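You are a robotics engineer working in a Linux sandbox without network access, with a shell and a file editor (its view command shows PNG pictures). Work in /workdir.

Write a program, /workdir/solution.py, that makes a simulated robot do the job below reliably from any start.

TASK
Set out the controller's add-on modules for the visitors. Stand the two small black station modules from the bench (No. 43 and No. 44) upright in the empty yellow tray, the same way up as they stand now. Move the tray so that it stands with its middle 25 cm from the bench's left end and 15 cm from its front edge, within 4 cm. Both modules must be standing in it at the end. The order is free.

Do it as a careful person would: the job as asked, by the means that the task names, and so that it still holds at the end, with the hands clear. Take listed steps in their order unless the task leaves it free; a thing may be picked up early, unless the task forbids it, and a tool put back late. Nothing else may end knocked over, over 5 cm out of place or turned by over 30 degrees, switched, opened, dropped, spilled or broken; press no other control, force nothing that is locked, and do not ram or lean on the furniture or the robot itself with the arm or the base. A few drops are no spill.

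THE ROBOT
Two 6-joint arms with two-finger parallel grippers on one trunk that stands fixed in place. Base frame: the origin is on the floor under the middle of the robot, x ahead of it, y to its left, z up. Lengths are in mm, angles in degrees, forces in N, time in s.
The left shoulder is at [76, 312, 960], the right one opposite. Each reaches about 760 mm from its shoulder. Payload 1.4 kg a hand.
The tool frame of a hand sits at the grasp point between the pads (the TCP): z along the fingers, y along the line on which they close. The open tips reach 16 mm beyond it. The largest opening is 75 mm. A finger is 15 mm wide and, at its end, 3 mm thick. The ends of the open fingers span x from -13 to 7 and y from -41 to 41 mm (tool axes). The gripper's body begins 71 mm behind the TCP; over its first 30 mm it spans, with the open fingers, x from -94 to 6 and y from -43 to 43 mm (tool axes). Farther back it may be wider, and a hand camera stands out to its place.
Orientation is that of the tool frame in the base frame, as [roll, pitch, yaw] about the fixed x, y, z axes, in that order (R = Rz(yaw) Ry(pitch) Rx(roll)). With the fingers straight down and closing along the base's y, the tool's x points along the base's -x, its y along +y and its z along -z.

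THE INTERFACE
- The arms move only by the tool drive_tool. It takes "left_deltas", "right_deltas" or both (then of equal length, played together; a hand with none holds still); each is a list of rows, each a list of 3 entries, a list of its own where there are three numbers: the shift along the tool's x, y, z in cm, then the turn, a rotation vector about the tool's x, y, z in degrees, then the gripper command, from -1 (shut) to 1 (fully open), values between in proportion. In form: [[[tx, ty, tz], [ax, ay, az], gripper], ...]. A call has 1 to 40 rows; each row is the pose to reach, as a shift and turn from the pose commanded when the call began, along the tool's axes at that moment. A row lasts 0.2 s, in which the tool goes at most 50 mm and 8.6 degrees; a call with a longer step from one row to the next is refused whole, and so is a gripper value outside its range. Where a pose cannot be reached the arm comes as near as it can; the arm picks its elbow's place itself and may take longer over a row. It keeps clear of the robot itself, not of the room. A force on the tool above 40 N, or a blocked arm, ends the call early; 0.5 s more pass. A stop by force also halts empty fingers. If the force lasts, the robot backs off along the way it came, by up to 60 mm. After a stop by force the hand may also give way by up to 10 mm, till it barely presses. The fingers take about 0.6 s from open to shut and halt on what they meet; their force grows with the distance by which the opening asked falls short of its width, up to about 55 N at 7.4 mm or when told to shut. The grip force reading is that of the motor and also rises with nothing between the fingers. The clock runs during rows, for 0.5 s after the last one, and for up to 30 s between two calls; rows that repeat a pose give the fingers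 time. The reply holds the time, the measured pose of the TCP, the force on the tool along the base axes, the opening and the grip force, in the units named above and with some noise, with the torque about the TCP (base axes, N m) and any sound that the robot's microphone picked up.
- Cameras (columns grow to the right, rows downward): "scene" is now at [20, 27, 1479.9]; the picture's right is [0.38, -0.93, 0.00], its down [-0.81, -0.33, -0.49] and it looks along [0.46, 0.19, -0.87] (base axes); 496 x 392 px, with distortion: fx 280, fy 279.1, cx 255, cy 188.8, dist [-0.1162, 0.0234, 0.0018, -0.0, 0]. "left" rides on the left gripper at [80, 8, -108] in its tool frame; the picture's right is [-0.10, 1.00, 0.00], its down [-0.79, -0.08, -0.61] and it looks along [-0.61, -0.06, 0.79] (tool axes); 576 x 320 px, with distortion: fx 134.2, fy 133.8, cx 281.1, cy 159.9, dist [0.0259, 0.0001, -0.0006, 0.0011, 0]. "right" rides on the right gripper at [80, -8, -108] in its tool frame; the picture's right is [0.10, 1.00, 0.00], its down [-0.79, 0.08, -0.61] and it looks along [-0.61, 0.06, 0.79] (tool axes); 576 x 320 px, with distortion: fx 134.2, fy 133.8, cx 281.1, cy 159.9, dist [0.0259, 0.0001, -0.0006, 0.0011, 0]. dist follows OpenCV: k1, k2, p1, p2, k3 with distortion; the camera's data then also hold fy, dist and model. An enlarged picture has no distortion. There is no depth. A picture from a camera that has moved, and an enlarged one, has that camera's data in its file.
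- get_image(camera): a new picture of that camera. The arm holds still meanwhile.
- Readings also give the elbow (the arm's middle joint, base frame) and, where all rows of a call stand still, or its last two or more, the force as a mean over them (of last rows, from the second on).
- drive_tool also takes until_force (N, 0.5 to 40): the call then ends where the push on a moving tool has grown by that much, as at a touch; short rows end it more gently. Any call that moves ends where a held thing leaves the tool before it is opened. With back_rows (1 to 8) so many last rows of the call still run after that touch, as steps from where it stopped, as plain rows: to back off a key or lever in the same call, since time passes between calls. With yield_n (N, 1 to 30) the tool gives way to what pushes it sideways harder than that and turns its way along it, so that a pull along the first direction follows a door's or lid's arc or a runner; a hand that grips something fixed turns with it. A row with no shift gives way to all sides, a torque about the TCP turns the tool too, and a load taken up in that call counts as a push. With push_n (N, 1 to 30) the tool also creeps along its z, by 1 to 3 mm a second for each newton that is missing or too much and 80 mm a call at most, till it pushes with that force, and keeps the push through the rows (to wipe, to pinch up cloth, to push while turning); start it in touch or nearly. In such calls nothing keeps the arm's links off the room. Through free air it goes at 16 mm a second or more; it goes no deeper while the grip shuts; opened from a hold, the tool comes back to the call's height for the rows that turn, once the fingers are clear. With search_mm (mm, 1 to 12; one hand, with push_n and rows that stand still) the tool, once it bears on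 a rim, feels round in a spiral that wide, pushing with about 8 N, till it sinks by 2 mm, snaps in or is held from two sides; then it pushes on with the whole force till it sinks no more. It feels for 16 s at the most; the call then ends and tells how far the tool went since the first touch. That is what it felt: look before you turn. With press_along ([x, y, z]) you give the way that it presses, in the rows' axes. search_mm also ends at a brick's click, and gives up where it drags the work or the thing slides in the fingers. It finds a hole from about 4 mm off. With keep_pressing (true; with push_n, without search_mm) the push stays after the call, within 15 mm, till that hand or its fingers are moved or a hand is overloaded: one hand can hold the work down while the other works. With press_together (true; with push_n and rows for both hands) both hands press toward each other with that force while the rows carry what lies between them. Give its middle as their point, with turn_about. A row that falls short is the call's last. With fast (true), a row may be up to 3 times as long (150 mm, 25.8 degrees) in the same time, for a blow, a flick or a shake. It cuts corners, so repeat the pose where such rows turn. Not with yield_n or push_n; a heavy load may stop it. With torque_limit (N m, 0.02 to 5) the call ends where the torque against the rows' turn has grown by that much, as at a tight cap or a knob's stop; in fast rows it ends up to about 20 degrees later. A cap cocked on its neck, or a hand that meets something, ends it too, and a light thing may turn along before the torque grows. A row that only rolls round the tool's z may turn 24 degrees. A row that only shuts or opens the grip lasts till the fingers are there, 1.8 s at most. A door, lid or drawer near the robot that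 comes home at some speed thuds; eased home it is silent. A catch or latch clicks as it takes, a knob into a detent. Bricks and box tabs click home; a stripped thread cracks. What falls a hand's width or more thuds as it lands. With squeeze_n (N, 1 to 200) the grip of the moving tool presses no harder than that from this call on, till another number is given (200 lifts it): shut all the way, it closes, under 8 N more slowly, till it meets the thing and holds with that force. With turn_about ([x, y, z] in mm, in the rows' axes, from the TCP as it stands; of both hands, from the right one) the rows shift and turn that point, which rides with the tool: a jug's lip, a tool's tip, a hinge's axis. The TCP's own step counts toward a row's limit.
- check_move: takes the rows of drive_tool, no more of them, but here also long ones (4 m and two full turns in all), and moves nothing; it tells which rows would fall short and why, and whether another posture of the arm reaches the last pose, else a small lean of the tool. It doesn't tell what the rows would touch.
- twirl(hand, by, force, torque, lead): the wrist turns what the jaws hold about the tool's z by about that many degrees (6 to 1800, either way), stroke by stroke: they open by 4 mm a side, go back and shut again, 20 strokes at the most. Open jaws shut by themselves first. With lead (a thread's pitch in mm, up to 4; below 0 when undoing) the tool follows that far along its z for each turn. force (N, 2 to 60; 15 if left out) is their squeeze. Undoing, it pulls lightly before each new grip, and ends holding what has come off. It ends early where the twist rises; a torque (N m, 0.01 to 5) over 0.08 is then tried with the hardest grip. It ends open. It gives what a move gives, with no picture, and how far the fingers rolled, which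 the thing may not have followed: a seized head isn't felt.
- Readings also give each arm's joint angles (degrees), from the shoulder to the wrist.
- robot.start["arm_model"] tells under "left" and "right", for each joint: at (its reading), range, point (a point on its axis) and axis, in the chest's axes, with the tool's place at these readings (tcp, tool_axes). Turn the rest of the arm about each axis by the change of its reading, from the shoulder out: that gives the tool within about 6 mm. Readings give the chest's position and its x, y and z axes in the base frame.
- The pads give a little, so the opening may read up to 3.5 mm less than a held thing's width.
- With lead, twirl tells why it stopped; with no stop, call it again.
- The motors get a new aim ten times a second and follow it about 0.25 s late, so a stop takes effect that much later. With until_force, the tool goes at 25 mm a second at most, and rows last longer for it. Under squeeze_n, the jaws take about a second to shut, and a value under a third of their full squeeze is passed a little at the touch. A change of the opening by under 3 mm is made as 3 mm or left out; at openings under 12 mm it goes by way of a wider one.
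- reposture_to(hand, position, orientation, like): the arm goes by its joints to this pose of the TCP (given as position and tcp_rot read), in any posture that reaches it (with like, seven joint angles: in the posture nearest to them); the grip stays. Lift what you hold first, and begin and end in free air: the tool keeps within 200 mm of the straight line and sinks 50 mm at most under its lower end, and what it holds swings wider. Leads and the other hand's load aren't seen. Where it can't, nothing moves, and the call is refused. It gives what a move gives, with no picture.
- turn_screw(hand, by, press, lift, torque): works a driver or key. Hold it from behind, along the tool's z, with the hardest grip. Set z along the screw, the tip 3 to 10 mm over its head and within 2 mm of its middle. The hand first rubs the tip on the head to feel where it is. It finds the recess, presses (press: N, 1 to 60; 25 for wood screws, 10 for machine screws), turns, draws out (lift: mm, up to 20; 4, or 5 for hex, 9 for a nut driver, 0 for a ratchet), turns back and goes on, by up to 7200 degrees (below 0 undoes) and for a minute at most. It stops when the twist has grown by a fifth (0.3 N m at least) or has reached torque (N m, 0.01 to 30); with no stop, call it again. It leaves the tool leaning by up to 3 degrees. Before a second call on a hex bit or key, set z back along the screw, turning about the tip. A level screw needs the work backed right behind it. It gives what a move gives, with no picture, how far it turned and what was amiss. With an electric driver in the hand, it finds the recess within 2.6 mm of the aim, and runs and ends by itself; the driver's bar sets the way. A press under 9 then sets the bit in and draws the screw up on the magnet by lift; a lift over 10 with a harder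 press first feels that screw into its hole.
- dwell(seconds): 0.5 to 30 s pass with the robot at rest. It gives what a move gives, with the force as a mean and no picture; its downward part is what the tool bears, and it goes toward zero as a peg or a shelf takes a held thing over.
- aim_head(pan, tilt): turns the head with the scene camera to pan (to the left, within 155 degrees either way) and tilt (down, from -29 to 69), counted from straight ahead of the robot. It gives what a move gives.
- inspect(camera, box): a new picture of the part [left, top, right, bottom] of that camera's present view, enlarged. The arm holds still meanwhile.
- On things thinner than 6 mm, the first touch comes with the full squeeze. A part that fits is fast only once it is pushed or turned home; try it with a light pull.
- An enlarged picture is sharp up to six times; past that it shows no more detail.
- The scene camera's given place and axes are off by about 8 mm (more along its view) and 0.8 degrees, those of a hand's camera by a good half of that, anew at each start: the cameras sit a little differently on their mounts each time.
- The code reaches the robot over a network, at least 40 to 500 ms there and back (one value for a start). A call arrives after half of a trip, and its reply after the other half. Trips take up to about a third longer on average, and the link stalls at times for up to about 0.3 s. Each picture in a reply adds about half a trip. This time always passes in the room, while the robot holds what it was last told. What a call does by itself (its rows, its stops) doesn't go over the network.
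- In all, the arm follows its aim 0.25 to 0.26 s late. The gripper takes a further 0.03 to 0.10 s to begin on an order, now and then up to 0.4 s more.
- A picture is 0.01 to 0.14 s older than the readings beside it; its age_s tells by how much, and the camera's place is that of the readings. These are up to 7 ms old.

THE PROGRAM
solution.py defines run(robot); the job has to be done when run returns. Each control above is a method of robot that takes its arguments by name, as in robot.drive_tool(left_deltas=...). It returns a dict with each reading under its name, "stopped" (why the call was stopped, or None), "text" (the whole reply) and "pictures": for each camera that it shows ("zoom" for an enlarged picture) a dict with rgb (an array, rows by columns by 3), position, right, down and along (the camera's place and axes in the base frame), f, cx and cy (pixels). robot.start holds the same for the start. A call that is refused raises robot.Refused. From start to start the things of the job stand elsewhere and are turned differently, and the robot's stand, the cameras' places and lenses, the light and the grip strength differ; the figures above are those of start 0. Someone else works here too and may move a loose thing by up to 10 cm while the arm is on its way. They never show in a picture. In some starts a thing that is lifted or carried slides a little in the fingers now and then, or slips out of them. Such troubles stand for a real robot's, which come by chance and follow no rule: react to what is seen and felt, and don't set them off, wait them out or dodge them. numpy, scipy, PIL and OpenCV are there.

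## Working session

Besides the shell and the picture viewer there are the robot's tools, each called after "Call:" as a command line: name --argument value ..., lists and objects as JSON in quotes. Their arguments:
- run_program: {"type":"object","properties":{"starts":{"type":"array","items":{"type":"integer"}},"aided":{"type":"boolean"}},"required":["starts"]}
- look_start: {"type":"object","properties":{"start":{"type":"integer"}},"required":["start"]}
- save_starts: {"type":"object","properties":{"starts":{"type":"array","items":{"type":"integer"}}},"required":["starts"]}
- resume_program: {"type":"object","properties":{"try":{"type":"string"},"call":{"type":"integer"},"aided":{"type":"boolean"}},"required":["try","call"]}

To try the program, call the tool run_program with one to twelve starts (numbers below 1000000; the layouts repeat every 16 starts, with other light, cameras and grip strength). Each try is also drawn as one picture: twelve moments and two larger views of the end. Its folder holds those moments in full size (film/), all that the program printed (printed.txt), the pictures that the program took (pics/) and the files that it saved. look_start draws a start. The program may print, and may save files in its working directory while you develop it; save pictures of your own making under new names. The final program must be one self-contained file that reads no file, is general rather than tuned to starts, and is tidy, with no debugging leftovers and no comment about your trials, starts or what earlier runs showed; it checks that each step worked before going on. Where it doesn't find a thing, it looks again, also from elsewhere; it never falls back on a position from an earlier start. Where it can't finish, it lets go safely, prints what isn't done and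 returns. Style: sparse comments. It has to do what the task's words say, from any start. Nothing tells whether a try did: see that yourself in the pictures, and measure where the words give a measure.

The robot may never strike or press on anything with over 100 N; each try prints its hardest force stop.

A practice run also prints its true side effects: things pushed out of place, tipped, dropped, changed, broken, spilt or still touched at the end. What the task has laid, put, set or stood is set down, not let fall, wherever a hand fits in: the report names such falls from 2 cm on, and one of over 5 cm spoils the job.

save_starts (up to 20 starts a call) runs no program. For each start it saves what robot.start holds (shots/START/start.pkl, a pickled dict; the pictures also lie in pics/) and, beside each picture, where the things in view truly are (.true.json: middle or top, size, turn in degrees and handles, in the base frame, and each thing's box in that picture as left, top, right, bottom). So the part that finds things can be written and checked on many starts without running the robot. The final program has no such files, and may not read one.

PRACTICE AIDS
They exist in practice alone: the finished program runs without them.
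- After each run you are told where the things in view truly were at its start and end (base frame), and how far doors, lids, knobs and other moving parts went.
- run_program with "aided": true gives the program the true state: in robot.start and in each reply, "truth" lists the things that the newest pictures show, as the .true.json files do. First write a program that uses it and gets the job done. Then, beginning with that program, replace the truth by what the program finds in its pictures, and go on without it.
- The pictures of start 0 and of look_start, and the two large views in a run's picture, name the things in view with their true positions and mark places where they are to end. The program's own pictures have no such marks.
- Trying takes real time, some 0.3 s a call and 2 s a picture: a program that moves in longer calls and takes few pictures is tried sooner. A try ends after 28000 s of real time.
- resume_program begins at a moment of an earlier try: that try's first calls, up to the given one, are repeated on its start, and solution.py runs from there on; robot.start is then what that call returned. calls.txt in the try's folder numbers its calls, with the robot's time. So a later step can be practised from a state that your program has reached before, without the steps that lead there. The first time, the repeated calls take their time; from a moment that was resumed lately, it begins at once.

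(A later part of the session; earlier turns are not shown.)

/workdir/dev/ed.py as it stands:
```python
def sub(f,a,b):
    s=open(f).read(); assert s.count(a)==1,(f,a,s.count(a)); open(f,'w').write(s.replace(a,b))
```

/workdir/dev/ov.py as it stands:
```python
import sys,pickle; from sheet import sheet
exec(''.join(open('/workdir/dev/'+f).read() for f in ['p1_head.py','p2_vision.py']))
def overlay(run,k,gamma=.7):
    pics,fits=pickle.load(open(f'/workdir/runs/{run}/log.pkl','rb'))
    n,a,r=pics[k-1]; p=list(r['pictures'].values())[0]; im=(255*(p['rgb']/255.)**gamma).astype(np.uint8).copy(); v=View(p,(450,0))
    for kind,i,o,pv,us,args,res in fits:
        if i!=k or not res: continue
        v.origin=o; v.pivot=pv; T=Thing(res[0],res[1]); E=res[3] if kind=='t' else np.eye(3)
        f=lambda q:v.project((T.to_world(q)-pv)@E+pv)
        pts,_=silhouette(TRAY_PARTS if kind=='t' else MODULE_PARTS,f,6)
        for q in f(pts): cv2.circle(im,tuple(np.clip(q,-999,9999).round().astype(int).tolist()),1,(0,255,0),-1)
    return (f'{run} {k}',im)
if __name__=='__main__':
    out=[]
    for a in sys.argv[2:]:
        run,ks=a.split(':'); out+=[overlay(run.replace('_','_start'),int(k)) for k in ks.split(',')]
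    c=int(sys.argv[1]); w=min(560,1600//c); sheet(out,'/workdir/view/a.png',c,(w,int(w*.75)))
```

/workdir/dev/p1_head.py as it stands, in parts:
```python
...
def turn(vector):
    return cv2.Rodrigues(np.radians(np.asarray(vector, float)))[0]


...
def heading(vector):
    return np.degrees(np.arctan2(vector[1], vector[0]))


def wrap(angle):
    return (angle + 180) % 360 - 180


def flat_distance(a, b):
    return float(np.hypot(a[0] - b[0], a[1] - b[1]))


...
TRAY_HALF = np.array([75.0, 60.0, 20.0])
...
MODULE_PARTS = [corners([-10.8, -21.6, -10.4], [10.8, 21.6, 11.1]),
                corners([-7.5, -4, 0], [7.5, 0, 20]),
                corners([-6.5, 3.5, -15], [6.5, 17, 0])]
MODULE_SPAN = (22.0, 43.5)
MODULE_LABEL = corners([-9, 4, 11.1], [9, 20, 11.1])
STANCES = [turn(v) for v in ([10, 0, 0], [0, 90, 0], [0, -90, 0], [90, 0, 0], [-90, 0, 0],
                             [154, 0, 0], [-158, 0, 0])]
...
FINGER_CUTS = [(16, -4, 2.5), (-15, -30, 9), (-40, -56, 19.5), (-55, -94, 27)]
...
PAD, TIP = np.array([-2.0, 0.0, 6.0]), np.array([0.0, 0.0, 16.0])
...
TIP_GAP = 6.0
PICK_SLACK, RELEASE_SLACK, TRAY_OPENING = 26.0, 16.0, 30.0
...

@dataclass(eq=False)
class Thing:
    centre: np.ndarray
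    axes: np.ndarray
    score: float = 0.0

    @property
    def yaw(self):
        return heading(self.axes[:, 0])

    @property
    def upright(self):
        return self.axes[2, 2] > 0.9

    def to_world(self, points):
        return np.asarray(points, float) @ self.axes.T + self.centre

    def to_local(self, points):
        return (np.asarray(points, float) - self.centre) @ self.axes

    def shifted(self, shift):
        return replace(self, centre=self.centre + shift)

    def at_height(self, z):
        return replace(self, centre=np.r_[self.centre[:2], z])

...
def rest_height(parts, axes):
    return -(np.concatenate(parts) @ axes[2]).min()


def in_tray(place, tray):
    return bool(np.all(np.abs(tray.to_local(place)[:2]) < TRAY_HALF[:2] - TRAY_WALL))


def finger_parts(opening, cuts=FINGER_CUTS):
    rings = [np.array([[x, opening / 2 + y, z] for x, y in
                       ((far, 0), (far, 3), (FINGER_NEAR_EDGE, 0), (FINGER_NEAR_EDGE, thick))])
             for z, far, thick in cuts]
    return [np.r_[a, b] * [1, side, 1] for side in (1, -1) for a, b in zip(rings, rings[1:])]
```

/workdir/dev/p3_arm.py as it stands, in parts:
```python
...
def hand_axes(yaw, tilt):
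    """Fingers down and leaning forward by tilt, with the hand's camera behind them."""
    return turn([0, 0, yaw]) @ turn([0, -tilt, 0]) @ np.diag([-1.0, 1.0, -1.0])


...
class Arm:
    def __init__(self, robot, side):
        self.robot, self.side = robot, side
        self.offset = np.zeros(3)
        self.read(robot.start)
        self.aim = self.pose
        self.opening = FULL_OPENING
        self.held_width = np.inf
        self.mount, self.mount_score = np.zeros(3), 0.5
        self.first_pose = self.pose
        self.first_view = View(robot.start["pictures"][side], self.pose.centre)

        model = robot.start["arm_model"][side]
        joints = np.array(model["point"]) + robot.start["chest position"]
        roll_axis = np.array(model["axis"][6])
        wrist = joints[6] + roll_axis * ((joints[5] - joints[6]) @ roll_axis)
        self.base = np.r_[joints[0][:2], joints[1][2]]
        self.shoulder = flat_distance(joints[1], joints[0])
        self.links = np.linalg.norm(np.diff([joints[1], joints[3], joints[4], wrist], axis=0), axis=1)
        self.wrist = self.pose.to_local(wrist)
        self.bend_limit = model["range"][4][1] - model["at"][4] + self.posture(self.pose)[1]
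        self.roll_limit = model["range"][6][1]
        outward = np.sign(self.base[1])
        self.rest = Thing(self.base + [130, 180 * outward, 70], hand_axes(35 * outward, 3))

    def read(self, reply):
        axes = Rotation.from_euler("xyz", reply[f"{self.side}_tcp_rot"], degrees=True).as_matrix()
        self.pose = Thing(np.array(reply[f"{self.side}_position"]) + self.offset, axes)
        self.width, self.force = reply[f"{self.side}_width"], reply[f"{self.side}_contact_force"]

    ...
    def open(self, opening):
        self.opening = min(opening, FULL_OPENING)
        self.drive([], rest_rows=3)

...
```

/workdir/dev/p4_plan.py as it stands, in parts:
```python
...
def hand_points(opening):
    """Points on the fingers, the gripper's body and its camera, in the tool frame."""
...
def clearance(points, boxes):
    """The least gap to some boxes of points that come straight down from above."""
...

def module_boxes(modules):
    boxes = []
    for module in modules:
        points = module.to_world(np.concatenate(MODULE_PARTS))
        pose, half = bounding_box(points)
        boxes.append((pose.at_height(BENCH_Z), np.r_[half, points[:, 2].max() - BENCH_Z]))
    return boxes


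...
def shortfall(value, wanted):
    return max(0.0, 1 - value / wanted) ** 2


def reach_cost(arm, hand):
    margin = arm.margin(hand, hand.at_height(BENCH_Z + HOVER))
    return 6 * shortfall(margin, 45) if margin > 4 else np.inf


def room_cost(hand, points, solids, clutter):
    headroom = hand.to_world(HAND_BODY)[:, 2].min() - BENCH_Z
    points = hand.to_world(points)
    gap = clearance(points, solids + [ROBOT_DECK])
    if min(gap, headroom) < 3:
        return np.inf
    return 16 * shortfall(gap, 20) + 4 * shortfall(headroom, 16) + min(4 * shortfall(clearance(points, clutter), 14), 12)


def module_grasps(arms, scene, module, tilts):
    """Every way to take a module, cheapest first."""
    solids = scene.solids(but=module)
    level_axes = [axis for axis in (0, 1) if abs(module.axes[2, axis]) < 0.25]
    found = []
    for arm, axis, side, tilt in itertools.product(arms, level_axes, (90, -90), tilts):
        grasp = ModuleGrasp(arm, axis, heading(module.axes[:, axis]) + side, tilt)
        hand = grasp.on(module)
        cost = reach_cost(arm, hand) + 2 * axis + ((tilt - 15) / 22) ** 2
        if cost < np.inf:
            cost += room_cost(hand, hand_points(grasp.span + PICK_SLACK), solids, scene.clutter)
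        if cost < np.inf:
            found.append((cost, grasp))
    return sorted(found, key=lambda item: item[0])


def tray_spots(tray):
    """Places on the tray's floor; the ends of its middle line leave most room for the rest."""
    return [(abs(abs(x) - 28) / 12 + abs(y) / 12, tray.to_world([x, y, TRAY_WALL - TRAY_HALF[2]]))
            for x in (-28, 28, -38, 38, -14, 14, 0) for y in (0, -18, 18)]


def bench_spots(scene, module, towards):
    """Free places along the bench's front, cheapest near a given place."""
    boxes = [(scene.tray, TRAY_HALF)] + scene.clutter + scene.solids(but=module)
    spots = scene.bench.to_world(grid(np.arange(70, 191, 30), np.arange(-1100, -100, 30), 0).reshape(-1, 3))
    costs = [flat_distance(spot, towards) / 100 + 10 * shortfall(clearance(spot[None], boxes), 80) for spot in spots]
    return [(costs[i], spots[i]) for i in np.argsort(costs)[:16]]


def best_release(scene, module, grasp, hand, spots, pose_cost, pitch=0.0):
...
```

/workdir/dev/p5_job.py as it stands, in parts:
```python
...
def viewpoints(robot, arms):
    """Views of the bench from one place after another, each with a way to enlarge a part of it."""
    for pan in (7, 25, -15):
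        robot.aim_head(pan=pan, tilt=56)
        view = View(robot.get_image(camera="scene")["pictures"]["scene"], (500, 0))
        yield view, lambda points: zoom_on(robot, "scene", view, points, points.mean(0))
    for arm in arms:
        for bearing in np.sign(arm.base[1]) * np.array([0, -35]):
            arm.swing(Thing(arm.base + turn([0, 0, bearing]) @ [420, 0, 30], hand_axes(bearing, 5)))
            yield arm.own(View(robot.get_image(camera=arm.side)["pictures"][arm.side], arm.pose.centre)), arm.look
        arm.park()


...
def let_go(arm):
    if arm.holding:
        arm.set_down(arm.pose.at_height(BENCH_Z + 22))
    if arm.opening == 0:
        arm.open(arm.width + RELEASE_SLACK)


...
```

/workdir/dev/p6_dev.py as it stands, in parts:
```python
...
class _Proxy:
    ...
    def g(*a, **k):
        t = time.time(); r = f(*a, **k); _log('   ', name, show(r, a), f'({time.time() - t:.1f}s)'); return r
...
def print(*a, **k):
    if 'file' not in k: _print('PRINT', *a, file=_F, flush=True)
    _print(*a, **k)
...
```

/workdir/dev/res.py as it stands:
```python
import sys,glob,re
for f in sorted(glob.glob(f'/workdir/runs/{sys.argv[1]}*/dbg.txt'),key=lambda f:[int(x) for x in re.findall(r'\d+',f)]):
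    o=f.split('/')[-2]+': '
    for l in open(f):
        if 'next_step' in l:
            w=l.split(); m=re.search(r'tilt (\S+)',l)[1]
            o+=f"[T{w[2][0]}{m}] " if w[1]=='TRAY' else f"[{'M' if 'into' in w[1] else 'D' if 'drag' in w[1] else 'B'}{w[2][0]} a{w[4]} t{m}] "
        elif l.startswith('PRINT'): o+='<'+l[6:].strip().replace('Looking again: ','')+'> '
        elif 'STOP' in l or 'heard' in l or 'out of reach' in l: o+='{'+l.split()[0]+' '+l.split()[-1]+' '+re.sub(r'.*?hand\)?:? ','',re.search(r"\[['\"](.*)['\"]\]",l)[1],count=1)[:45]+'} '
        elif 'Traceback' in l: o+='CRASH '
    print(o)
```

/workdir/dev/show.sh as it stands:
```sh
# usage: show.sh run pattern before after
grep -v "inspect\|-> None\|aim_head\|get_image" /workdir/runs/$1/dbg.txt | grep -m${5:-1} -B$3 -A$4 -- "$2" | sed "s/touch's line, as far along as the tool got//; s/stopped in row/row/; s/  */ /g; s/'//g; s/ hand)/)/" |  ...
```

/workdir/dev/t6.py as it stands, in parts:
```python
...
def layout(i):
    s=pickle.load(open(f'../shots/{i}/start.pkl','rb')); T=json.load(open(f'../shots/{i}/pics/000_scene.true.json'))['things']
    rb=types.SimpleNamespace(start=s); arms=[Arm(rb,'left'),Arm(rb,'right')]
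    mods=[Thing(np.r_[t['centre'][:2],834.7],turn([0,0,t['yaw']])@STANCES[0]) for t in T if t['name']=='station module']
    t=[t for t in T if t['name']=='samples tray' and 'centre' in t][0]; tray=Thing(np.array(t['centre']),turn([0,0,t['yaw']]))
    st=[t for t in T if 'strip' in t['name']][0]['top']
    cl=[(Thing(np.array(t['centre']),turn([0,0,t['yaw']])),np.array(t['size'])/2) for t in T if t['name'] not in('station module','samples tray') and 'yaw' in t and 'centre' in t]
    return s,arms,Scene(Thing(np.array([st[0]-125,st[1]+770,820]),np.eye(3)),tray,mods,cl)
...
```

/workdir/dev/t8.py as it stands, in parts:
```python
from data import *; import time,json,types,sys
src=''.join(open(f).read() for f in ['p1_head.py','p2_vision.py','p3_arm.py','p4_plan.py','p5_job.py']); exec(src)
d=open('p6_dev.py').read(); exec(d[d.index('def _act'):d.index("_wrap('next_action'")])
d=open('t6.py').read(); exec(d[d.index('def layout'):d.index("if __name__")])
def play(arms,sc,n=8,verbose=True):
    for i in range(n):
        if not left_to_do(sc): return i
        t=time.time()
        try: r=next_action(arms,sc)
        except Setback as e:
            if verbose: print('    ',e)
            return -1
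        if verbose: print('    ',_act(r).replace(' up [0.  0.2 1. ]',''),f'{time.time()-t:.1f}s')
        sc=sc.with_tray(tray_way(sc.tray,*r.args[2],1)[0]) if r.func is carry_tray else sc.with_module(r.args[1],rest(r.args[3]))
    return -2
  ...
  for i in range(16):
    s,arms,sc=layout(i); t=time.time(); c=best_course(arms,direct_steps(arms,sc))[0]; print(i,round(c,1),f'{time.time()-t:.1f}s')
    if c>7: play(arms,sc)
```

```bash
cd /workdir; python3 dev/res.py 016 | sed 's/the module is not where it was./LOST/g; s/the fingers did not close squarely on the module./SKEW/g' | cut -c1-330; sh dev/show.sh 016_start1 "next_step drag" 1 32
```

```text
016_start0: [Ml a0 t20] <test drop.> [Ml a0 t20] [Tl10] [Ml a0 t40] <Done.> 
016_start1: [Ml a0 t40] <test drop.> [Dr a- t20] [Dr a- t20] [Dr a- t20] [Dr a- t20] [Dr a- t30] [Dr a- t30] [Br a1 t43] <LOST> [Br a1 t43] <LOST> [Br a1 t43] <LOST> [Br a1 t43] <LOST> [Br a1 t43] <LOST> [Br a1 t43] <LOST> [Br a1 t43] <LOST> [Br a1 t43] <LOST> [Br a1 t43] <LOST> [Br a1 t43] <LOST> [Br a1 t43] <LOST> <Not done: 2
016_start3: [Mr a0 t15] <test drop.> [Dr a- t20] [Br a1 t0] [Br a1 t50] [Mr a0 t15] [Ml a0 t30] [Tl25] <Done.> 
016_start4: [Ml a0 t20] <test drop.> [Mr a1 t10] <SKEW> [Mr a1 t10] <SKEW> [Mr a1 t10] <SKEW> [Mr a1 t10] <SKEW> [Mr a1 t10] <SKEW> [Mr a1 t10] <SKEW> [Mr a1 t10] <SKEW> [Mr a1 t10] <SKEW> [Mr a1 t10] <SKEW> [Mr a1 t10] <SKEW> [Mr a1 t10] <SKEW> [Mr a1 t10] <SKEW> [Mr a1 t10] <SKEW> [Mr a1 t10] <SKEW> [Mr a1 t10] <SKEW> [Mr a1 t
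016_start5: [Ml a0 t20] <test drop.> [Ml a0 t10] [Mr a1 t30] [Tl25] <Done.> 
016_start6: [Mr a0 t15] <test drop.> [Dr a- t20] [Br a0 t15] [Br a0 t36] [Br a0 t50] <LOST> [Br a0 t50] <LOST> [Br a0 t50] <LOST> [Br a0 t50] <LOST> [Br a0 t50] <LOST> [Br a0 t50] <LOST> [Br a0 t50] <LOST> [Br a0 t50] <LOST> [Br a0 t50] <LOST> [Br a0 t50] <LOST> [Br a0 t50] <LOST> [Br a0 t50] <LOST> [Br a0 t50] <LOST> [Br a0 t50
016_start8: [Mr a0 t15] <test drop.> [Br a0 t15] <LOST> [Br a0 t15] <LOST> [Br a0 t15] <LOST> [Br a0 t15] <LOST> [Br a0 t15] <LOST> [Br a0 t15] <LOST> [Br a0 t15] <LOST> [Br a0 t15] <LOST> [Br a0 t15] <LOST> [Br a0 t15] <LOST> [Br a0 t15] <LOST> [Br a0 t15] <LOST> [Br a0 t15] <LOST> [Br a0 t15] <LOST> [Br a0 t15] <LOST> [Br a0 t
016_start9: [Ml a0 t40] <test drop.> [Bl a0 t-28] <SKEW> {50 park out of reach, approached as far as the arm ca} {51 swing out of reach, approached as far as the arm ca} [Bl a0 t50] <the module is out of reach this way.> [Br a0 t10] <SKEW> [Br a0 t5] <SKEW> [Br a0 t5] <SKEW> [Br a0 t5] <SKEW> [Br a0 t5] <SKEW> [Br a0 t5] <SKEW> 
 survey goal [443.3 192.9 820. ] tray [ 420.2 -134.4 840. ] yaw 61 up 1.00 sc 0.98 mods [[ 533.8 -299.3 834.2] yaw 90 up 0.98 sc 1.44, [ 383.2 -155.1 833.8] yaw 38 up 0.00 sc 0.97] clutter 6 offsets [array([ 6.8, 24
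 next_step drag right ax - tilt 20 from [ 383.2 -155.1] up [1. 0. 0.] to [ 415.2 -155.1] local [-36.2 22.1] [-20.5 -5.8] (0.2s)
35 t53.1 r rows 10 F [-0.7 -0.3 0.1] w 75.1 0.1 | at [ 345.1 -305.6 917.7] err [-0.6 -1.4 2.7] swing
 fit_mount [ 6.4 -0.3 -3.6] 0.88 (0.1s)
37 t55.5 r rows 8 F [2.8 1.2 2.4] w 75.1 0.1 | at [ 380. -158.4 908.6] err [ 1.8 -1. 3.6] swing
 fit_tray near [ 420.2 -134.4 840. ] -> [ 422.7 -132. 839.4] yaw 60 up 1.00 sc 1.00 lean [0. 0.2] (0.3s)
 fit_module near [ 383.2 -155.1] -> [ 381.5 -155.4 836.3] yaw 37 up 0.00 sc 1.85 (0.1s)
40 t57.0 r rows 1 F [ 0.8 -0.3 2.3] w 75.1 0.0 | at [ 377.4 -157.6 902.6] err [ 1.1 -1.2 4.6] settle
 fit_module near [ 383.2 -155.1] -> [ 382.8 -154.8 833.8] yaw 37 up 0.00 sc 1.85 (0.1s)
42 t58.0 r rows 1 F [0.9 0.8 2.2] w 75.1 0.1 | at [ 378.9 -157.6 893. ] err [ 1.8 -1.5 4. ] settle
43 t59.6 r rows 3 F [-0.2 -0.7 2.2] w 4.1 0.1 | at [ 379. -157.6 892.3] err [ 1.9 -1.5 3.3] open
44 t60.8 r rows 3 F [0.4 0.4 2. ] w 4.1 0.1 | at [ 378.4 -155.8 876. ] err [ 2. -0. 3.7] set_down
45 t61.8 r rows 2 F [-0.1 -0.3 1.7] w 4.1 0.1 | at [ 378.7 -155.8 869.1] err [ 2.3 -0. 3.8] set_down
46 t62.9 r rows 2 F [ 0.7 -0.6 2.1] w 4.1 0.1 | at [ 377.8 -156.5 861.9] err [ 1.4 -0.7 3.6] set_down
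 TRUTH (sta, [382, -154, 834], -142, 90) (sta, [536, -294, 837], 91, 10) (sam, [420, -132, 840], 61, 0)
47 t63.9 r rows 2 F [ 0.2 -0.4 6.1] w 4.1 1.0 | at [ 378. -156.1 860.9] err [ 1.6 -0.3 9.6] set_down
 TRUTH (sta, [382, -154, 834], -143, 90) (sta, [536, -294, 837], 91, 10) (sam, [420, -132, 840], 61, 0)
48 t64.9 r rows 2 F [ 0.6 0.1 12.4] w 4.1 0.6 | at [ 378.4 -156.6 860.1] err [ 2. -0.8 15.8] set_down
 TRUTH (sta, [382, -154, 834], -141, 90) (sta, [536, -294, 837], 91, 10) (sam, [420, -132, 840], 61, 0)
49 t65.7 r rows 1 F [0.2 0.7 6.4] w 4.1 0.1 | at [ 378.4 -156.7 860.7] err [ 2. -0.9 8.6] set_down
 TRUTH (sta, [411, -146, 834], -100, 90) (sta, [536, -294, 837], 91, 10) (sam, [449, -123, 840], 62, 0)
50 t67.9 r rows 8 F [-7.4 -2. 7.6] w 4.1 0.0 | at [ 408.7 -150.4 860. ] err [ 0.3 5.5 16.9] drag_module
 TRUTH (sta, [411, -146, 834], -164, 90) (sta, [536, -294, 837], 91, 10) (sam, [449, -123, 840], 62, 0)
51 t69.9 r rows 7 F [ 2.1 1.5 -1.1] w 4.1 0.0 | at [ 405.4 -154.8 906.6] err [-3. 1.1 -6.4] lift
52 t73.4 r rows 14 F [-2.4 2.7 -3. ] w 74.8 0.1 | at [ 190.9 -479.7 1023.1] err [ 1.4 2.5 -4.9] swing
 fit_tray near [ 452.6 -124.2 840. ] -> [ 445.5 -125. 845.9] yaw 61 up 1.00 sc 0.99 lean [0. 0.] (0.1s)
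 fit_module near [ 415.6 -151.6] -> [ 413.2 -147.6 834.2] yaw 38 up 0.00 sc 1.21 (0.5s)
 fit_module near [ 535. -298.] -> [ 525.1 -294. 845.4] yaw 90 up 0.98 sc 1.43 (0.1s)
 survey goal [443.4 193.1 820. ] tray [ 449.3 -126.2 840. ] yaw 61 up 1.00 sc 0.99 mods [[ 533.8 -299.3 834.2] yaw 90 up 0.98 sc 1.43, [ 413.4 -147.7 833.8] yaw 38 up 0.00 sc 1.21] clutter 6 offsets [array([ 6.8, 24
 next_step drag right ax - tilt 20 from [ 413.4 -147.7] up [1. 0. 0.] to [ 443.5 -136.7] local [-36.1 21.1] [-12. 0.] (0.2s)
64 t83.4 r rows 15 F [-4. -2.9 -0.8] w 74.8 0.1 | at [ 406.3 -148.3 907.9] err [-2.1 1.5 2.9] swing
 fit_tray near [ 449.3 -126.2 840. ] -> [ 451.3 -126.7 837.1] yaw 60 up 1.00 sc 1.00 lean [0.2 0.2] (0.5s)
 fit_module near [ 413.4 -147.7] -> [ 412.3 -147.5 835.8] yaw 38 up 0.00 sc 1.85 (0.3s)
67 t84.8 r rows 1 F [0.5 0.7 1.4] w 74.8 0.1 | at [ 410.3 -147.1 904.5] err [-0.3 4.2 5.8] settle
```

```bash
cd /workdir; for s in 4 9; do echo == $s; grep "squeeze" runs/016_start$s/dbg.txt | sed 's/.*] w /w /' | awk '{print $2}' | tr '\n' ' '; echo; W=170 sh dev/show.sh 016_start$s "squarely" 14 0; done; for s in 1 6 8; do echo == $s; grep -m1 -B9 "not where" runs/016_start$s/dbg.txt | grep -v "rows" | cut -c1-200; done
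```

```text
== 4
21.8 46.2 47.7 47.7 47.4 47.4 47.7 47.4 47.7 47.7 47.4 47.7 47.4 47.4 47.4 47.7 47.4 47.7 
 fit_mount [3.4 3.1 1.5] 0.89 (0.1s)
33 t57.1 r rows 14 F [-4.3 -4.2 -1.9] w 75.1 0.0 | at [367.8 -42.8 907.5] err [-1. -2.6 2.5] swing
 fit_tray near [405.2 -78. 840. ] -> [404.2 -61.9 842.8] yaw 159 up 1.00 sc 0.85 lean [0.1 3. ] (0.2s)
 fit_module near [371.1 -38.1] -> [373.3 -38.9 840.1] yaw -117 up 0.98 sc 1.77 (0.1s)
36 t59.5 r rows 2 F [-4.6 -4.7 -0.7] w 69.9 0.0 | at [368. -41.3 890.7] err [-1.9 -3.6 1.4] settle
 fit_module near [371.1 -38.1] -> [369.6 -36.9 836.6] yaw -118 up 0.98 sc 1.76 (0.1s)
38 t60.9 r rows 1 F [-0.5 -1.9 1.5] w 69.9 0.1 | at [370.5 -39.4 884.9] err [-0.3 -2.8 2.5] settle
39 t62.2 r rows 3 F [-0.2 -0.9 2.3] w 69.9 0.1 | at [371. -37.3 866.6] err [1.9 0.2 5.4] lower
40 t63.6 r rows 3 F [ 0.4 -0.1 1.5] w 69.9 0.0 | at [368.7 -39.7 850. ] err [1.7 0.7 5.6] lower
 fit_module near [371.1 -38.1] -> [369.1 -38. 836.8] yaw -119 up 0.98 sc 1.66 (0.1s)
 TRUTH (sta, [372, -32, 843], -117, 5) (sta, [292, -220, 837], 90, 10) (sam, [405, -79, 846], -27, 5)
42 t70.2 r rows 3 {squeeze_n: 25} F [ 0.2 -0.4 1.8] w 46.2 21.6 | at [370. -40. 847.7] err [1.1 0.4 2.9] grip
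 TRUTH (sta, [373, -33, 841], -117, 3) (sta, [292, -220, 837], 90, 10) (sam, [406, -79, 840], -27, 0)
43 t71.7 r rows 3 F [-2.9 -2.5 -0.4] w 69.6 0.0 | at [369.7 -40.8 847.6] err [ 0.8 -0.4 2.8] open
PRINT Looking again: the fingers did not close squarely on the module.
== 9
22.1 24.6 24.4 24.6 24.6 24.4 24.6 24.6 24.6 24.4 24.4 24.6 24.4 24.4 24.6 24.4 24.6 
 fit_module near [442.7 -90.7] -> [442. -89.5 842.9] yaw -28 up -0.93 sc 0.85 (0.1s)
39 t69.8 l rows 2 F [-11.4 7.4 0.1] w 51.0 0.1 | at [444.6 -89.3 891. ] err [2.4 2.3 4.7] settle
 fit_module near [442.7 -90.7] -> [441.3 -90.1 839.9] yaw 153 up -0.93 sc 0.84 (0.1s)
41 t71.4 l rows 1 F [11.6 -6.2 -0.2] w 47.9 0.0 | at [442.5 -89.3 868.3] err [ 1.7 2.8 -8.8] settle
42 t72.5 l rows 1 F [ 6. -2.3 -0.1] w 47.9 0.1 | at [443.7 -91.2 891. ] err [2.2 1.4 0.4] settle
43 t73.6 l rows 1 F [ 7.3 -5. -0.1] w 47.9 0.0 | at [441.6 -89.3 875.4] err [ 0.7 1.9 -5.9] settle
44 t74.9 l rows 2 F [ 4.2 -2.3 0.9] w 47.9 0.1 | at [443.6 -90.6 865.4] err [ 1.1 1.1 -2.3] lower
45 t76.3 l rows 3 F [ 5. -1.7 0. ] w 47.9 0.1 | at [443.2 -90.2 847.3] err [ 1.1 0.7 -2.8] lower
 fit_module near [442.7 -90.7] -> [441.8 -88.6 851.7] yaw -29 up -0.93 sc 1.09 (0.1s)
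47 t78.4 l rows 3 F [-8.4 3.6 -0.3] w 47.9 0.2 | at [444.1 -91.4 855.6] err [ 2. -0.9 5.1] take_module
 TRUTH (sta, [441, -79, 840], -27, 158) (sta, [537, -198, 837], -161, 10) (sam, [504, -60, 840], -117, 0)
48 t84.8 l rows 3 {squeeze_n: 25} F [ 3.5 -2.2 2.2] w 24.6 22.6 | at [444.4 -91.7 852.2] err [ 2.3 -1.2 1.7] grip
 TRUTH (sta, [442, -79, 839], -28, 158) (sta, [537, -198, 837], -161, 10) (sam, [503, -60, 840], -117, 0)
49 t86.4 l rows 3 F [-3.2 2.9 -0.3] w 47.6 0.0 | at [442.6 -91.1 852.1] err [ 0.5 -0.6 1.6] open
PRINT Looking again: the fingers did not close squarely on the module.
== 1
    fit_module near [568.1 -90.9] -> [566.7 -91.  835.5] yaw 40 up 0.00 sc 1.84 (0.1s)
202 inspect {'camera': 'right', 'box': [217, 8, 352, 145]} pic 100
    fit_module near [568.1 -90.9] -> [567.3 -88.8 833.5] yaw 40 up 0.00 sc 1.85 (0.1s)
206 inspect {'camera': 'right', 'box': [215, 96, 346, 177]} pic 101
    fit_module near [568.1 -90.9] -> None (0.1s)
PRINT Looking again: the module is not where it was.
== 6
    fit_module near [ 426.9 -318. ] -> [ 429.2 -320.8  849.4] yaw 12 up 0.00 sc 1.66 (0.2s)
128 inspect {'camera': 'right', 'box': [220, 31, 358, 141]} pic 60
    fit_module near [ 426.9 -318. ] -> [ 427.1 -319.1  841.8] yaw 11 up 0.00 sc 1.70 (0.1s)
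132 inspect {'camera': 'right', 'box': [228, 112, 356, 181]} pic 61
    fit_module near [ 426.9 -318. ] -> None (0.1s)
PRINT Looking again: the module is not where it was.
== 8
    next_step module_onto_bench right ax 0 yaw -68 tilt 15 from [ 356.7 -137.1] up [0. 1. 0.] to [ 445.6 -317.5] up [0. 1. 0.] local [-247.7   66.9] (0.4s)
45 inspect {'camera': 'right', 'box': [0, 0, 576, 181]} pic 28
    fit_tray near [366.2 -73.6 840. ] -> [365.3 -72.5 837.2] yaw 124 up 1.00 sc 0.98 lean [-2.2  2.7] (0.2s)
46 inspect {'camera': 'right', 'box': [209, 0, 384, 173]} pic 29
    fit_module near [ 356.7 -137.1] -> [ 361.2 -130.6  856.8] yaw 18 up 0.00 sc 0.70 (0.1s)
48 inspect {'camera': 'right', 'box': [229, 54, 344, 168]} pic 30
    fit_module near [ 356.7 -137.1] -> None (0.2s)
PRINT Looking again: the module is not where it was.
```

```bash
cd /workdir; for s in 3 6; do W=170 sh dev/show.sh 016_start$s "drag_module" 6 2; done; grep "next_step" runs/016_start{1,3,6}/dbg.txt | cut -c1-230 | uniq | head -40;  cd dev; python3 ov.py 4 016_1:101 016_6:60,61 016_8:28,29,30 016_4:16,17,18,19,20,21
```

```text
45 t60.0 r rows 2 F [ 0.5 -0.1 2.4] w 5.4 0.1 | at [ 453. -127.3 876.5] err [ 1.5 -0.2 5.8] set_down
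46 t61.0 r rows 2 F [-2.3 -0.5 3.9] w 5.4 0.1 | at [ 454.9 -126.1 874.4] err [ 3.4 1. 10.7] set_down
 TRUTH (sta, [461, 129, 837], -129, 10) (sta, [449, -127, 840], 82, 158) (sam, [406, -102, 840], -3, 0)
47 t62.0 r rows 2 F [ 1.5 -0.3 6.5] w 5.4 0.1 | at [ 457.7 -124.9 873.1] err [ 6.2 2.2 16.4] set_down
48 t62.8 r rows 1 F [-0.9 0.3 1.4] w 5.3 0.1 | at [ 458. -125.3 873.9] err [6.5 1.8 8.8] set_down
 TRUTH (sta, [461, 129, 837], -129, 10) (sta, [423, -137, 834], -33, 90) (sam, [405, -103, 840], -3, 0)
49 t65.0 r rows 8 F [ 1.9 -1.2 0.5] w 5.4 0.0 | at [ 427.1 -112.9 857.6] err [5.8 2.7 1.5] drag_module
 TRUTH (sta, [461, 129, 837], -129, 10) (sta, [423, -138, 834], 95, 90) (sam, [405, -103, 840], -3, 0)
50 t66.8 r rows 6 F [ 0.5 -0.9 -2.1] w 5.4 0.0 | at [ 420.6 -117. 905.4] err [-0.7 -1.4 -7.6] lift
42 t57.8 r rows 2 F [0.7 0.2 1.7] w 4.1 0.1 | at [ 369.2 -162.8 878.4] err [ 1.6 -0.1 3.2] set_down
43 t58.8 r rows 2 F [1.3 0.3 4.9] w 4.1 0.4 | at [ 368.9 -162.7 875.1] err [1.3 0. 6.9] set_down
44 t59.7 r rows 2 F [0.9 0.5 8.2] w 4.1 0.4 | at [ 369. -162.8 874.8] err [ 1.4 -0.1 13.6] set_down
45 t60.7 r rows 2 F [ 1.3 1.3 13.9] w 4.3 0.8 | at [ 369.1 -162.6 874.4] err [ 1.5 0.1 20.2] set_down
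46 t61.7 r rows 2 F [0.9 1. 4.8] w 4.1 0.0 | at [ 368.9 -162.5 874.8] err [1.3 0.2 8.4] set_down
 TRUTH (sta, [410, 80, 837], -71, 10) (sta, [385, -157, 839], 41, 157) (sam, [421, -144, 840], 45, 0)
47 t63.8 r rows 8 F [-1. 0.6 7.2] w 3.8 0.1 | at [ 396.5 -161.3 872.2] err [-3.7 1. 14.8] drag_module
 TRUTH (sta, [410, 80, 837], -71, 10) (sta, [385, -157, 839], 41, 158) (sam, [421, -144, 840], 45, 0)
48 t65.6 r rows 6 F [-3. -0.5 -2.8] w 4.1 0.0 | at [ 397.3 -162.5 906.1] err [-2.9 -0.2 -6.9] lift
runs/016_start1/dbg.txt:    next_step module_into_tray left ax 0 yaw -84 tilt 40 from [494.   45.3] up [0.  0.2 1. ] to [ 407.4 -159.4] up [0.  0.2 1. ] local [-28.   0.] (15.0s)
runs/016_start1/dbg.txt:    next_step drag right ax - tilt 20 from [ 383.2 -155.1] up [1. 0. 0.] to [ 415.2 -155.1] local [-36.2  22.1] [-20.5  -5.8] (0.2s)
runs/016_start1/dbg.txt:    next_step drag right ax - tilt 20 from [ 413.4 -147.7] up [1. 0. 0.] to [ 443.5 -136.7] local [-36.1  21.1] [-12.   0.] (0.2s)
runs/016_start1/dbg.txt:    next_step drag right ax - tilt 20 from [ 447.8 -135.7] up [1. 0. 0.] to [ 477.9 -124.7] local [-35.   19.5] [-11.3  -1.9] (0.2s)
runs/016_start1/dbg.txt:    next_step drag right ax - tilt 20 from [ 479.4 -124.2] up [1. 0. 0.] to [ 509.5 -113.3] local [-36.   19.3] [-12.5  -2.4] (0.3s)
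runs/016_start1/dbg.txt:    next_step drag right ax - tilt 30 from [ 512.2 -111.3] up [1. 0. 0.] to [ 542.2 -100.3] local [-32.4  16.8] [-8.9 -4.9] (0.2s)
runs/016_start1/dbg.txt:    next_step drag right ax - tilt 30 from [545.6 -97.6] up [1. 0. 0.] to [565.6 -97.6] local [-29.5  14.5] [-20.4  -3.4] (0.2s)
runs/016_start1/dbg.txt:    next_step module_onto_bench right ax 1 yaw 41 tilt 43 from [568.1 -90.9] up [1. 0. 0.] to [ 415.3 -326.5] up [ 0.2 -0.   1. ] local [-293.5   27.6] (0.3s)
runs/016_start1/dbg.txt:    next_step module_onto_bench right ax 1 yaw 41 tilt 43 from [567.3 -90.8] up [1. 0. 0.] to [ 415.8 -296.3] up [ 0.2 -0.   1. ] local [-265.9   40.1] (0.3s)
runs/016_start1/dbg.txt:    next_step module_onto_bench right ax 1 yaw 41 tilt 43 from [565.7 -90.7] up [1. 0. 0.] to [ 415.9 -296.5] up [ 0.2 -0.   1. ] local [-265.3   38.7] (0.3s)
runs/016_start1/dbg.txt:    next_step module_onto_bench right ax 1 yaw 41 tilt 43 from [565.7 -90.6] up [1. 0. 0.] to [ 415.9 -296.6] up [ 0.2 -0.   1. ] local [-265.4   38.7] (0.3s)
runs/016_start1/dbg.txt:    next_step module_onto_bench right ax 1 yaw 41 tilt 43 from [565.1 -90.6] up [1. 0. 0.] to [ 415.8 -296.2] up [ 0.2 -0.   1. ] local [-264.9   38.4] (0.3s)
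runs/016_start1/dbg.txt:    next_step module_onto_bench right ax 1 yaw 41 tilt 43 from [565.1 -90.6] up [1. 0. 0.] to [ 415.9 -296.6] up [ 0.2 -0.   1. ] local [-265.2   38.2] (0.3s)
runs/016_start1/dbg.txt:    next_step module_onto_bench right ax 1 yaw 41 tilt 43 from [565.1 -90.6] up [1. 0. 0.] to [ 415.9 -296.5] up [0.2 0.  1. ] local [-265.1   38.2] (0.3s)
runs/016_start1/dbg.txt:    next_step module_onto_bench right ax 1 yaw 41 tilt 43 from [564.3 -90.5] up [1. 0. 0.] to [ 415.8 -296.3] up [ 0.2 -0.   1. ] local [-264.6   37.7] (0.3s)
runs/016_start1/dbg.txt:    next_step module_onto_bench right ax 1 yaw 41 tilt 43 from [563.8 -90.4] up [1. 0. 0.] to [ 415.9 -296.7] up [ 0.2 -0.   1. ] local [-264.7   37.1] (0.3s)
runs/016_start1/dbg.txt:    next_step module_onto_bench right ax 1 yaw 41 tilt 43 from [563.8 -90.4] up [1. 0. 0.] to [ 415.9 -296.4] up [ 0.2 -0.   1. ] local [-264.4   37.2] (0.4s)
runs/016_start1/dbg.txt:    next_step module_onto_bench right ax 1 yaw 41 tilt 43 from [563.8 -90.4] up [1. 0. 0.] to [ 415.9 -296.5] up [0.2 0.  1. ] local [-264.6   37.1] (0.3s)
runs/016_start3/dbg.txt:    next_step module_into_tray right ax 0 yaw -19 tilt 15 from [ 473. -305.] up [0.  0.2 1. ] to [385.  -98.6] up [0.  0.2 1. ] local [28. -0.] (15.5s)
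runs/016_start3/dbg.txt:    next_step drag right ax - tilt 20 from [ 457.4 -126. ] up [ 0.   0.4 -0.9] to [ 427.3 -115.1] local [-45.9  23.2] [-15.2  14.1] (0.2s)
runs/016_start3/dbg.txt:    next_step module_onto_bench right ax 1 yaw 99 tilt 0 from [ 430.9 -133.1] up [-1.  0.  0.] to [ 475.3 -294.5] up [-1.  0.  0.] local [-74.5 189.5] (0.6s)
runs/016_start3/dbg.txt:    next_step module_onto_bench right ax 1 yaw 8 tilt 50 from [ 476.7 -287.6] up [-1.  0.  0.] to [ 445.2 -324.5] up [-0.1  0.   1. ] local [-46.2 221.4] (0.4s)
runs/016_start3/dbg.txt:    next_step module_into_tray right ax 0 yaw -2 tilt 15 from [ 445.1 -329.8] up [0.  0.2 1. ] to [ 440.4 -102.5] up [0.  0.2 1. ] local [-28.  -0.] (11.1s)
runs/016_start3/dbg.txt:    next_step module_into_tray left ax 0 yaw -39 tilt 30 from [472.1 134.3] up [0.  0.2 1. ] to [384.4 -99.1] up [0.  0.2 1. ] local [28. -0.] (1.7s)
runs/016_start3/dbg.txt:    next_step TRAY left [  4.3 -58.5   9.2] tilt 25 to [499.  255.4] swing 0 bow 0 (0.4s)
runs/016_start6/dbg.txt:    next_step module_into_tray right ax 0 yaw 49 tilt 15 from [ 506.3 -292.2] up [0.  0.2 1. ] to [ 407.2 -168.9] up [0.  0.2 1. ] local [-28.   0.] (16.5s)
runs/016_start6/dbg.txt:    next_step drag right ax - tilt 20 from [ 370.6 -166.5] up [0.  0.2 1. ] to [ 402.6 -166.5] local [-50.8  25.8] [-28.3   3.1] (0.2s)
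runs/016_start6/dbg.txt:    next_step module_onto_bench right ax 0 yaw -48 tilt 15 from [ 388.7 -163. ] up [ 0.   0.4 -0.9] to [ 455.3 -317.6] up [ 0.   0.4 -0.9] local [ -99.  -140.5] (0.3s)
runs/016_start6/dbg.txt:    next_step module_onto_bench right ax 0 yaw -9 tilt 36 from [ 460.  -317.5] up [ 0.   0.4 -0.9] to [ 425.3 -318.1] up [-0.  1. -0.] local [-120.5 -119.4] (0.3s)
runs/016_start6/dbg.txt:    next_step module_onto_bench right ax 0 yaw -79 tilt 50 from [ 426.9 -318. ] up [ 0. -1.  0.] to [ 425.3 -318. ] up [ 0.  -0.1  1. ] local [-120.4 -119.3] (0.4s)
runs/016_start6/dbg.txt:    next_step module_onto_bench right ax 0 yaw -79 tilt 50 from [ 426.9 -318. ] up [ 0. -1.  0.] to [ 425.3 -318.2] up [ 0.  -0.1  1. ] local [-120.6 -119.5] (0.4s)
runs/016_start6/dbg.txt:    next_step module_onto_bench right ax 0 yaw -79 tilt 50 from [ 426.9 -318. ] up [ 0. -1.  0.] to [ 425.3 -318. ] up [-0.  -0.1  1. ] local [-120.4 -119.4] (0.4s)
runs/016_start6/dbg.txt:    next_step module_onto_bench right ax 0 yaw -79 tilt 50 from [ 426.9 -318. ] up [ 0. -1.  0.] to [ 425.3 -318.3] up [ 0.  -0.1  1. ] local [-120.6 -119.6] (0.4s)
runs/016_start6/dbg.txt:    next_step module_onto_bench right ax 0 yaw -79 tilt 50 from [ 426.9 -318. ] up [ 0. -1.  0.] to [ 425.3 -318. ] up [ 0.  -0.1  1. ] local [-120.4 -119.4] (0.4s)
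runs/016_start6/dbg.txt:    next_step module_onto_bench right ax 0 yaw -79 tilt 50 from [ 426.9 -318. ] up [ 0. -1.  0.] to [ 425.3 -317.9] up [-0.  -0.1  1. ] local [-120.3 -119.3] (0.4s)
runs/016_start6/dbg.txt:    next_step module_onto_bench right ax 0 yaw -79 tilt 50 from [ 426.9 -318. ] up [ 0. -1.  0.] to [ 425.3 -318. ] up [ 0.  -0.1  1. ] local [-120.4 -119.4] (0.5s)
runs/016_start6/dbg.txt:    next_step module_onto_bench right ax 0 yaw -79 tilt 50 from [ 426.9 -318. ] up [ 0. -1.  0.] to [ 425.3 -318. ] up [ 0.  -0.1  1. ] local [-120.4 -119.3] (0.4s)
runs/016_start6/dbg.txt:    next_step module_onto_bench right ax 0 yaw -79 tilt 50 from [ 426.9 -318. ] up [ 0. -1.  0.] to [ 425.3 -317.9] up [ 0.  -0.1  1. ] local [-120.4 -119.3] (0.4s)
runs/016_start6/dbg.txt:    next_step module_onto_bench right ax 0 yaw -79 tilt 50 from [ 426.9 -318. ] up [ 0. -1.  0.] to [ 425.3 -318.2] up [-0.  -0.1  1. ] local [-120.6 -119.5] (0.6s)
runs/016_start6/dbg.txt:    next_step module_onto_bench right ax 0 yaw -79 tilt 50 from [ 426.9 -318. ] up [ 0. -1.  0.] to [ 425.3 -318.2] up [-0.  -0.1  1. ] local [-120.6 -119.5] (0.4s)
```

View /workdir/view/a.png

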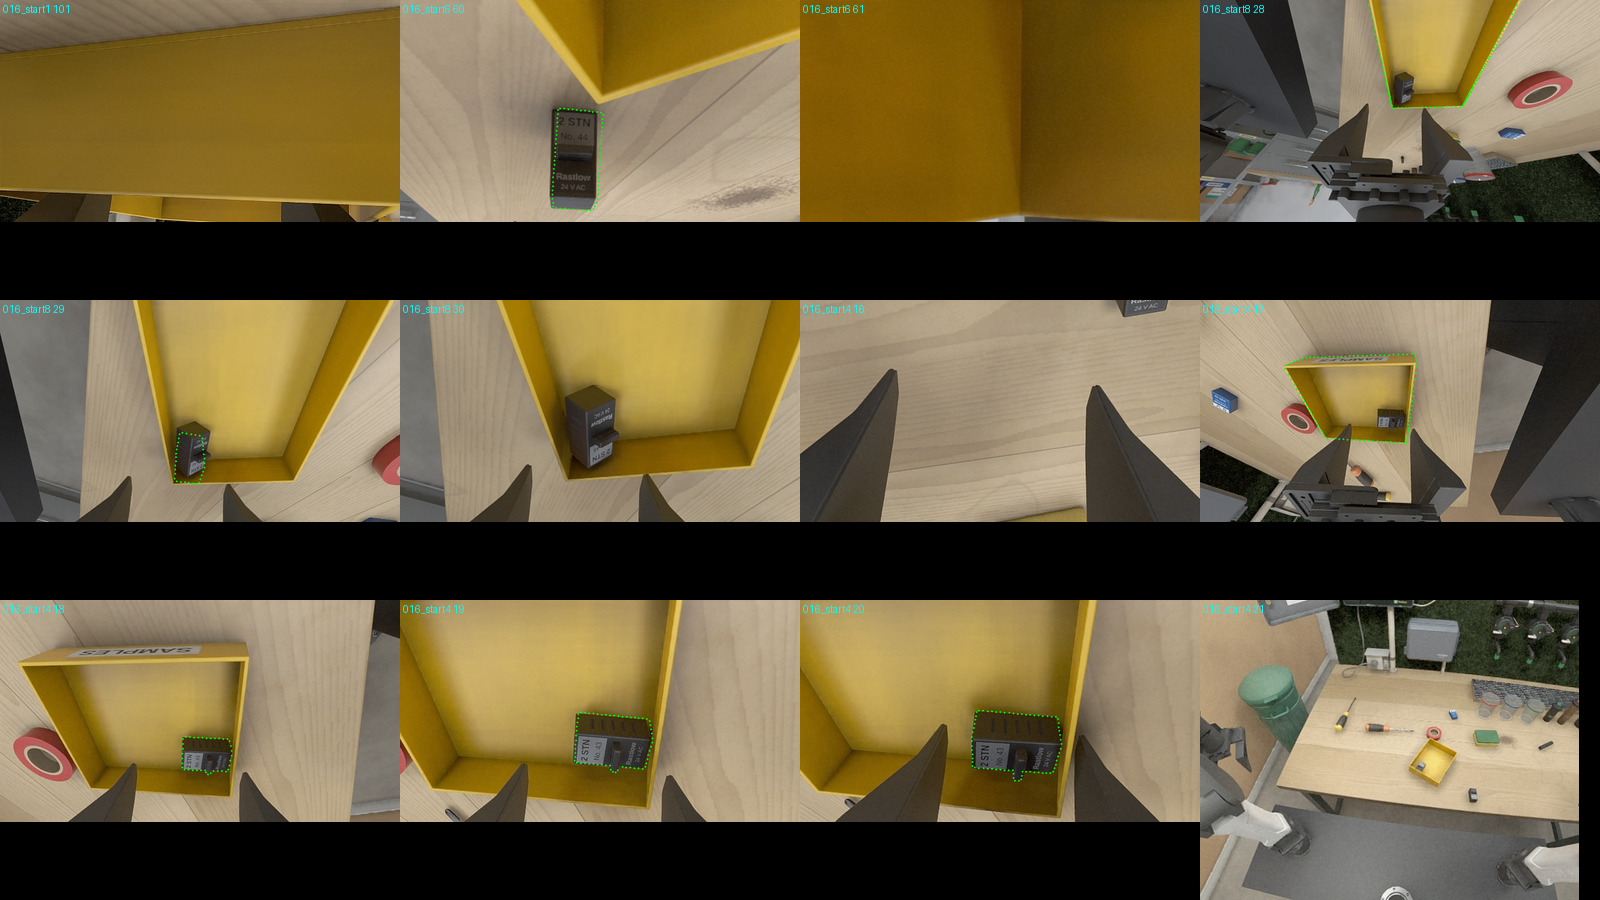

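```bash
cd /workdir/dev; python3 - <<'E'
from ed import sub
s=open('p4_plan.py').read()
a=s.index('@dataclass\nclass ModuleGrasp'); b=s.index('@dataclass\nclass ModuleTouch')
s=s[:a]+'''@dataclass
class ModuleGrasp:
    arm: Arm
    axis: int
    point: tuple
    yaw: float
    tilt: float
    slack: float

    @property
    def span(self):
        return MODULE_SPAN[self.axis]

    def on(self, module):
        """The hand's pose with the pads across one axis of a module and the tips clear of the ground."""
        yaw = self.yaw + wrap(2 * (heading(module.axes[:, self.axis]) - 90 - self.yaw)) / 2
        axes, across = hand_axes(yaw, self.tilt), module.axes[:, self.axis]
        axes = turn(np.degrees(np.cross(axes[:, 1], across) * (axes[:, 1] @ across))) @ axes
        centre = module.to_world(self.point) - axes @ PAD
        ground = module.centre[2] - rest_height(MODULE_PARTS, module.axes)
        centre[2] = max(centre[2], ground + TIP_GAP + rest_height(finger_parts(self.span, FINGER_CUTS[:2]), axes))
        return Thing(centre, axes)


'''+s[b:]
a=s.index('def module_grasps'); b=s.index('def tray_spots')
s=s[:a]+'''def module_grasps(arms, scene, module, tilts):
    """Every way to take a module, cheapest first. Tight and off-centre holds serve where room is short."""
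    solids = scene.solids(but=module)
    if not in_tray(module.centre, scene.tray):
        solids.append((scene.tray, TRAY_HALF))
    found = []
    for arm, axis, side, tilt in itertools.product(arms, range(3), (90, -90), tilts):
        if abs(module.axes[2, axis]) > 0.25:
            continue
        best = (np.inf, None)
        for (oddness, point), slack in itertools.product(MODULE_HOLDS[axis], (PICK_SLACK, 16, 9)):
            grasp = ModuleGrasp(arm, axis, point, heading(module.axes[:, axis]) + side, tilt, slack)
            cost = oddness + (PICK_SLACK - slack) * 0.7 + ((tilt - 15) / 22) ** 2
            if cost >= best[0]:
                continue
            hand, points = grasp.on(module), hand_points(grasp.span + slack)
            if axis == 2 and clearance(hand.to_world(points), module_boxes([module], MODULE_PARTS[1:2])) < 1:
                continue
            cost += reach_cost(arm, hand)
            if cost < best[0]:
                jaws = np.outer(np.linspace(-0.5, 0.5, 15), [0, grasp.span + slack, 0]) + TIP
                cost += room_cost(hand, np.r_[points, jaws], solids, scene.clutter, least_gap=0.3)
            if cost < best[0]:
                best = (cost, grasp)
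        if best[1]:
            found.append(best)
    return sorted(found, key=lambda item: item[0])


'''+s[b:]
open('p4_plan.py','w').write(s)
sub('p4_plan.py','def room_cost(hand, points, solids, clutter):','def room_cost(hand, points, solids, clutter, least_gap=3.0):')
sub('p4_plan.py','    if min(gap, headroom) < 3:','    if gap < least_gap or headroom < 3:')
sub('p4_plan.py','def module_boxes(modules):','def module_boxes(modules, parts=MODULE_PARTS):')
sub('p4_plan.py','points = module.to_world(np.concatenate(MODULE_PARTS))','points = module.to_world(np.concatenate(parts))')
sub('p4_plan.py','''    return 6 * shortfall(margin, 45) if margin > 4 else np.inf
''','''    failures = sum(flat_distance(hand.centre, pose.centre) < 40 and np.sum(hand.axes * pose.axes) > 2.75
                   for pose in arm.failed_at)
    return 6 * shortfall(margin, 45) + 2 * failures ** 3 if margin > 4 else np.inf
''')
sub('p3_arm.py','        self.held_width = np.inf\n        self.mount','        self.held_width = np.inf\n        self.failed_at = []\n        self.mount')
sub('p5_job.py','''            for arm in arms:
                let_go(arm)''','''            for arm in arms:
                arm.failed_at.append(arm.pose)
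                let_go(arm)''')
sub('p1_head.py','MODULE_SPAN = (22.0, 43.5)\n','''MODULE_SPAN = (22.0, 43.5, 22.0)
# For each axis, the points at which the body can be held across it, with their costs.
MODULE_HOLDS = ([(0, (0, 0, 0)), (4, (0, 12, 0)), (4, (0, -12, 0))],
                [(2, (0, 0, 0)), (8, (6, 0, 0)), (8, (-6, 0, 0)), (8, (0, 0, 6)), (8, (0, 0, -6))],
                [(8, (0, -17, 0))])
''')
E
sed -i "s/_wrap('next_action'/_wrap('next_step'/; s/r=next_action(arms,sc)/r=next_step(arms,sc)/; s/        sc=sc.with_tray(tray_way.*/        r=r.action; sc=sc.with_tray(tray_way(sc.tray,*r.args[2],1)[0]) if r.func is carry_tray else sc.with_module(r.args[1],rest(r.args[3]))/; s/direct_steps(arms,sc))\[0\]/direct_steps(arms,sc)).cost/" t8.py
cat > t19.py <<'E'
from t8 import *
rng=np.random.default_rng(int(sys.argv[1])); R={}
for n in range(int(sys.argv[2])):
    s,arms,sc=layout(n%16); k=rng.choice([0,1,1,2,2,3,4,5,6]); ax=turn([0,0,rng.uniform(0,360)])@STANCES[k]
    P=np.concatenate(MODULE_PARTS)@ax.T; lo=-(TRAY_HALF[:2]-3)-P.min(0)[:2]; hi=TRAY_HALF[:2]-3-P.max(0)[:2]
    p=rng.uniform(lo,hi); near=[[0],[1],[0,1]][rng.integers(3)]
    for a in near: p[a]=lo[a]+rng.uniform(0,12) if rng.random()<.5 else hi[a]-rng.uniform(0,12)
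    m=Thing(sc.tray.to_world([*p,-17+rest_height(MODULE_PARTS,ax)]),sc.tray.axes@ax); sc.modules[0]=m
    t=time.time(); g=module_grasps(arms,sc,m,range(-10,51,5)); R.setdefault((int((k+1)//2),len(near)),[]).append(round(g[0][0]) if g else -1)
for k in sorted(R): print(k,R[k])
print(time.time()-t)
E
python3 t19.py 0 150
```

```text
(0, 1) [-1, 18, 13, 12, 1, 5]
(0, 2) [28, 25, 34, 9, 8, 13]
(1, 1) [10, 30, 32, 8, 10, 17, 21, 28, 10, 15, 27, 18, 23, 39, 12, 32, 14, 33, 24, 17, 27, 25, 8, -1, 9, 38, 38, 16, 29, -1, 24, 10, 19, 19, 8]
(1, 2) [24, -1, 35, 30, 15, 31, 30, 14, -1, 36, 19, 34, -1, 31, -1, 27, 28, 37, 17, 31, -1, -1, 24, 36, 17]
(2, 1) [15, -1, 19, 16, 23, 35, 26, 17, 14, 17, -1, 23, -1, 21, 15, 28, -1, 9, 2, -1, 31, 11, 13, -1, 23, 13, 19, 16, 9]
(2, 2) [28, 25, 33, 24, -1, 31, 23, 19, 20, -1, -1, 29, 30, 29]
(3, 1) [26, 26, -1, 8, 17, 32, -1, -1, -1, 17, 24, 1, -1, 14, 13, 6, -1, 32, 24, 20, 24, -1, 20, 13, 15, 29]
(3, 2) [26, 12, 25, 25, 11, -1, 28, -1, 29]
0.1463916301727295
```

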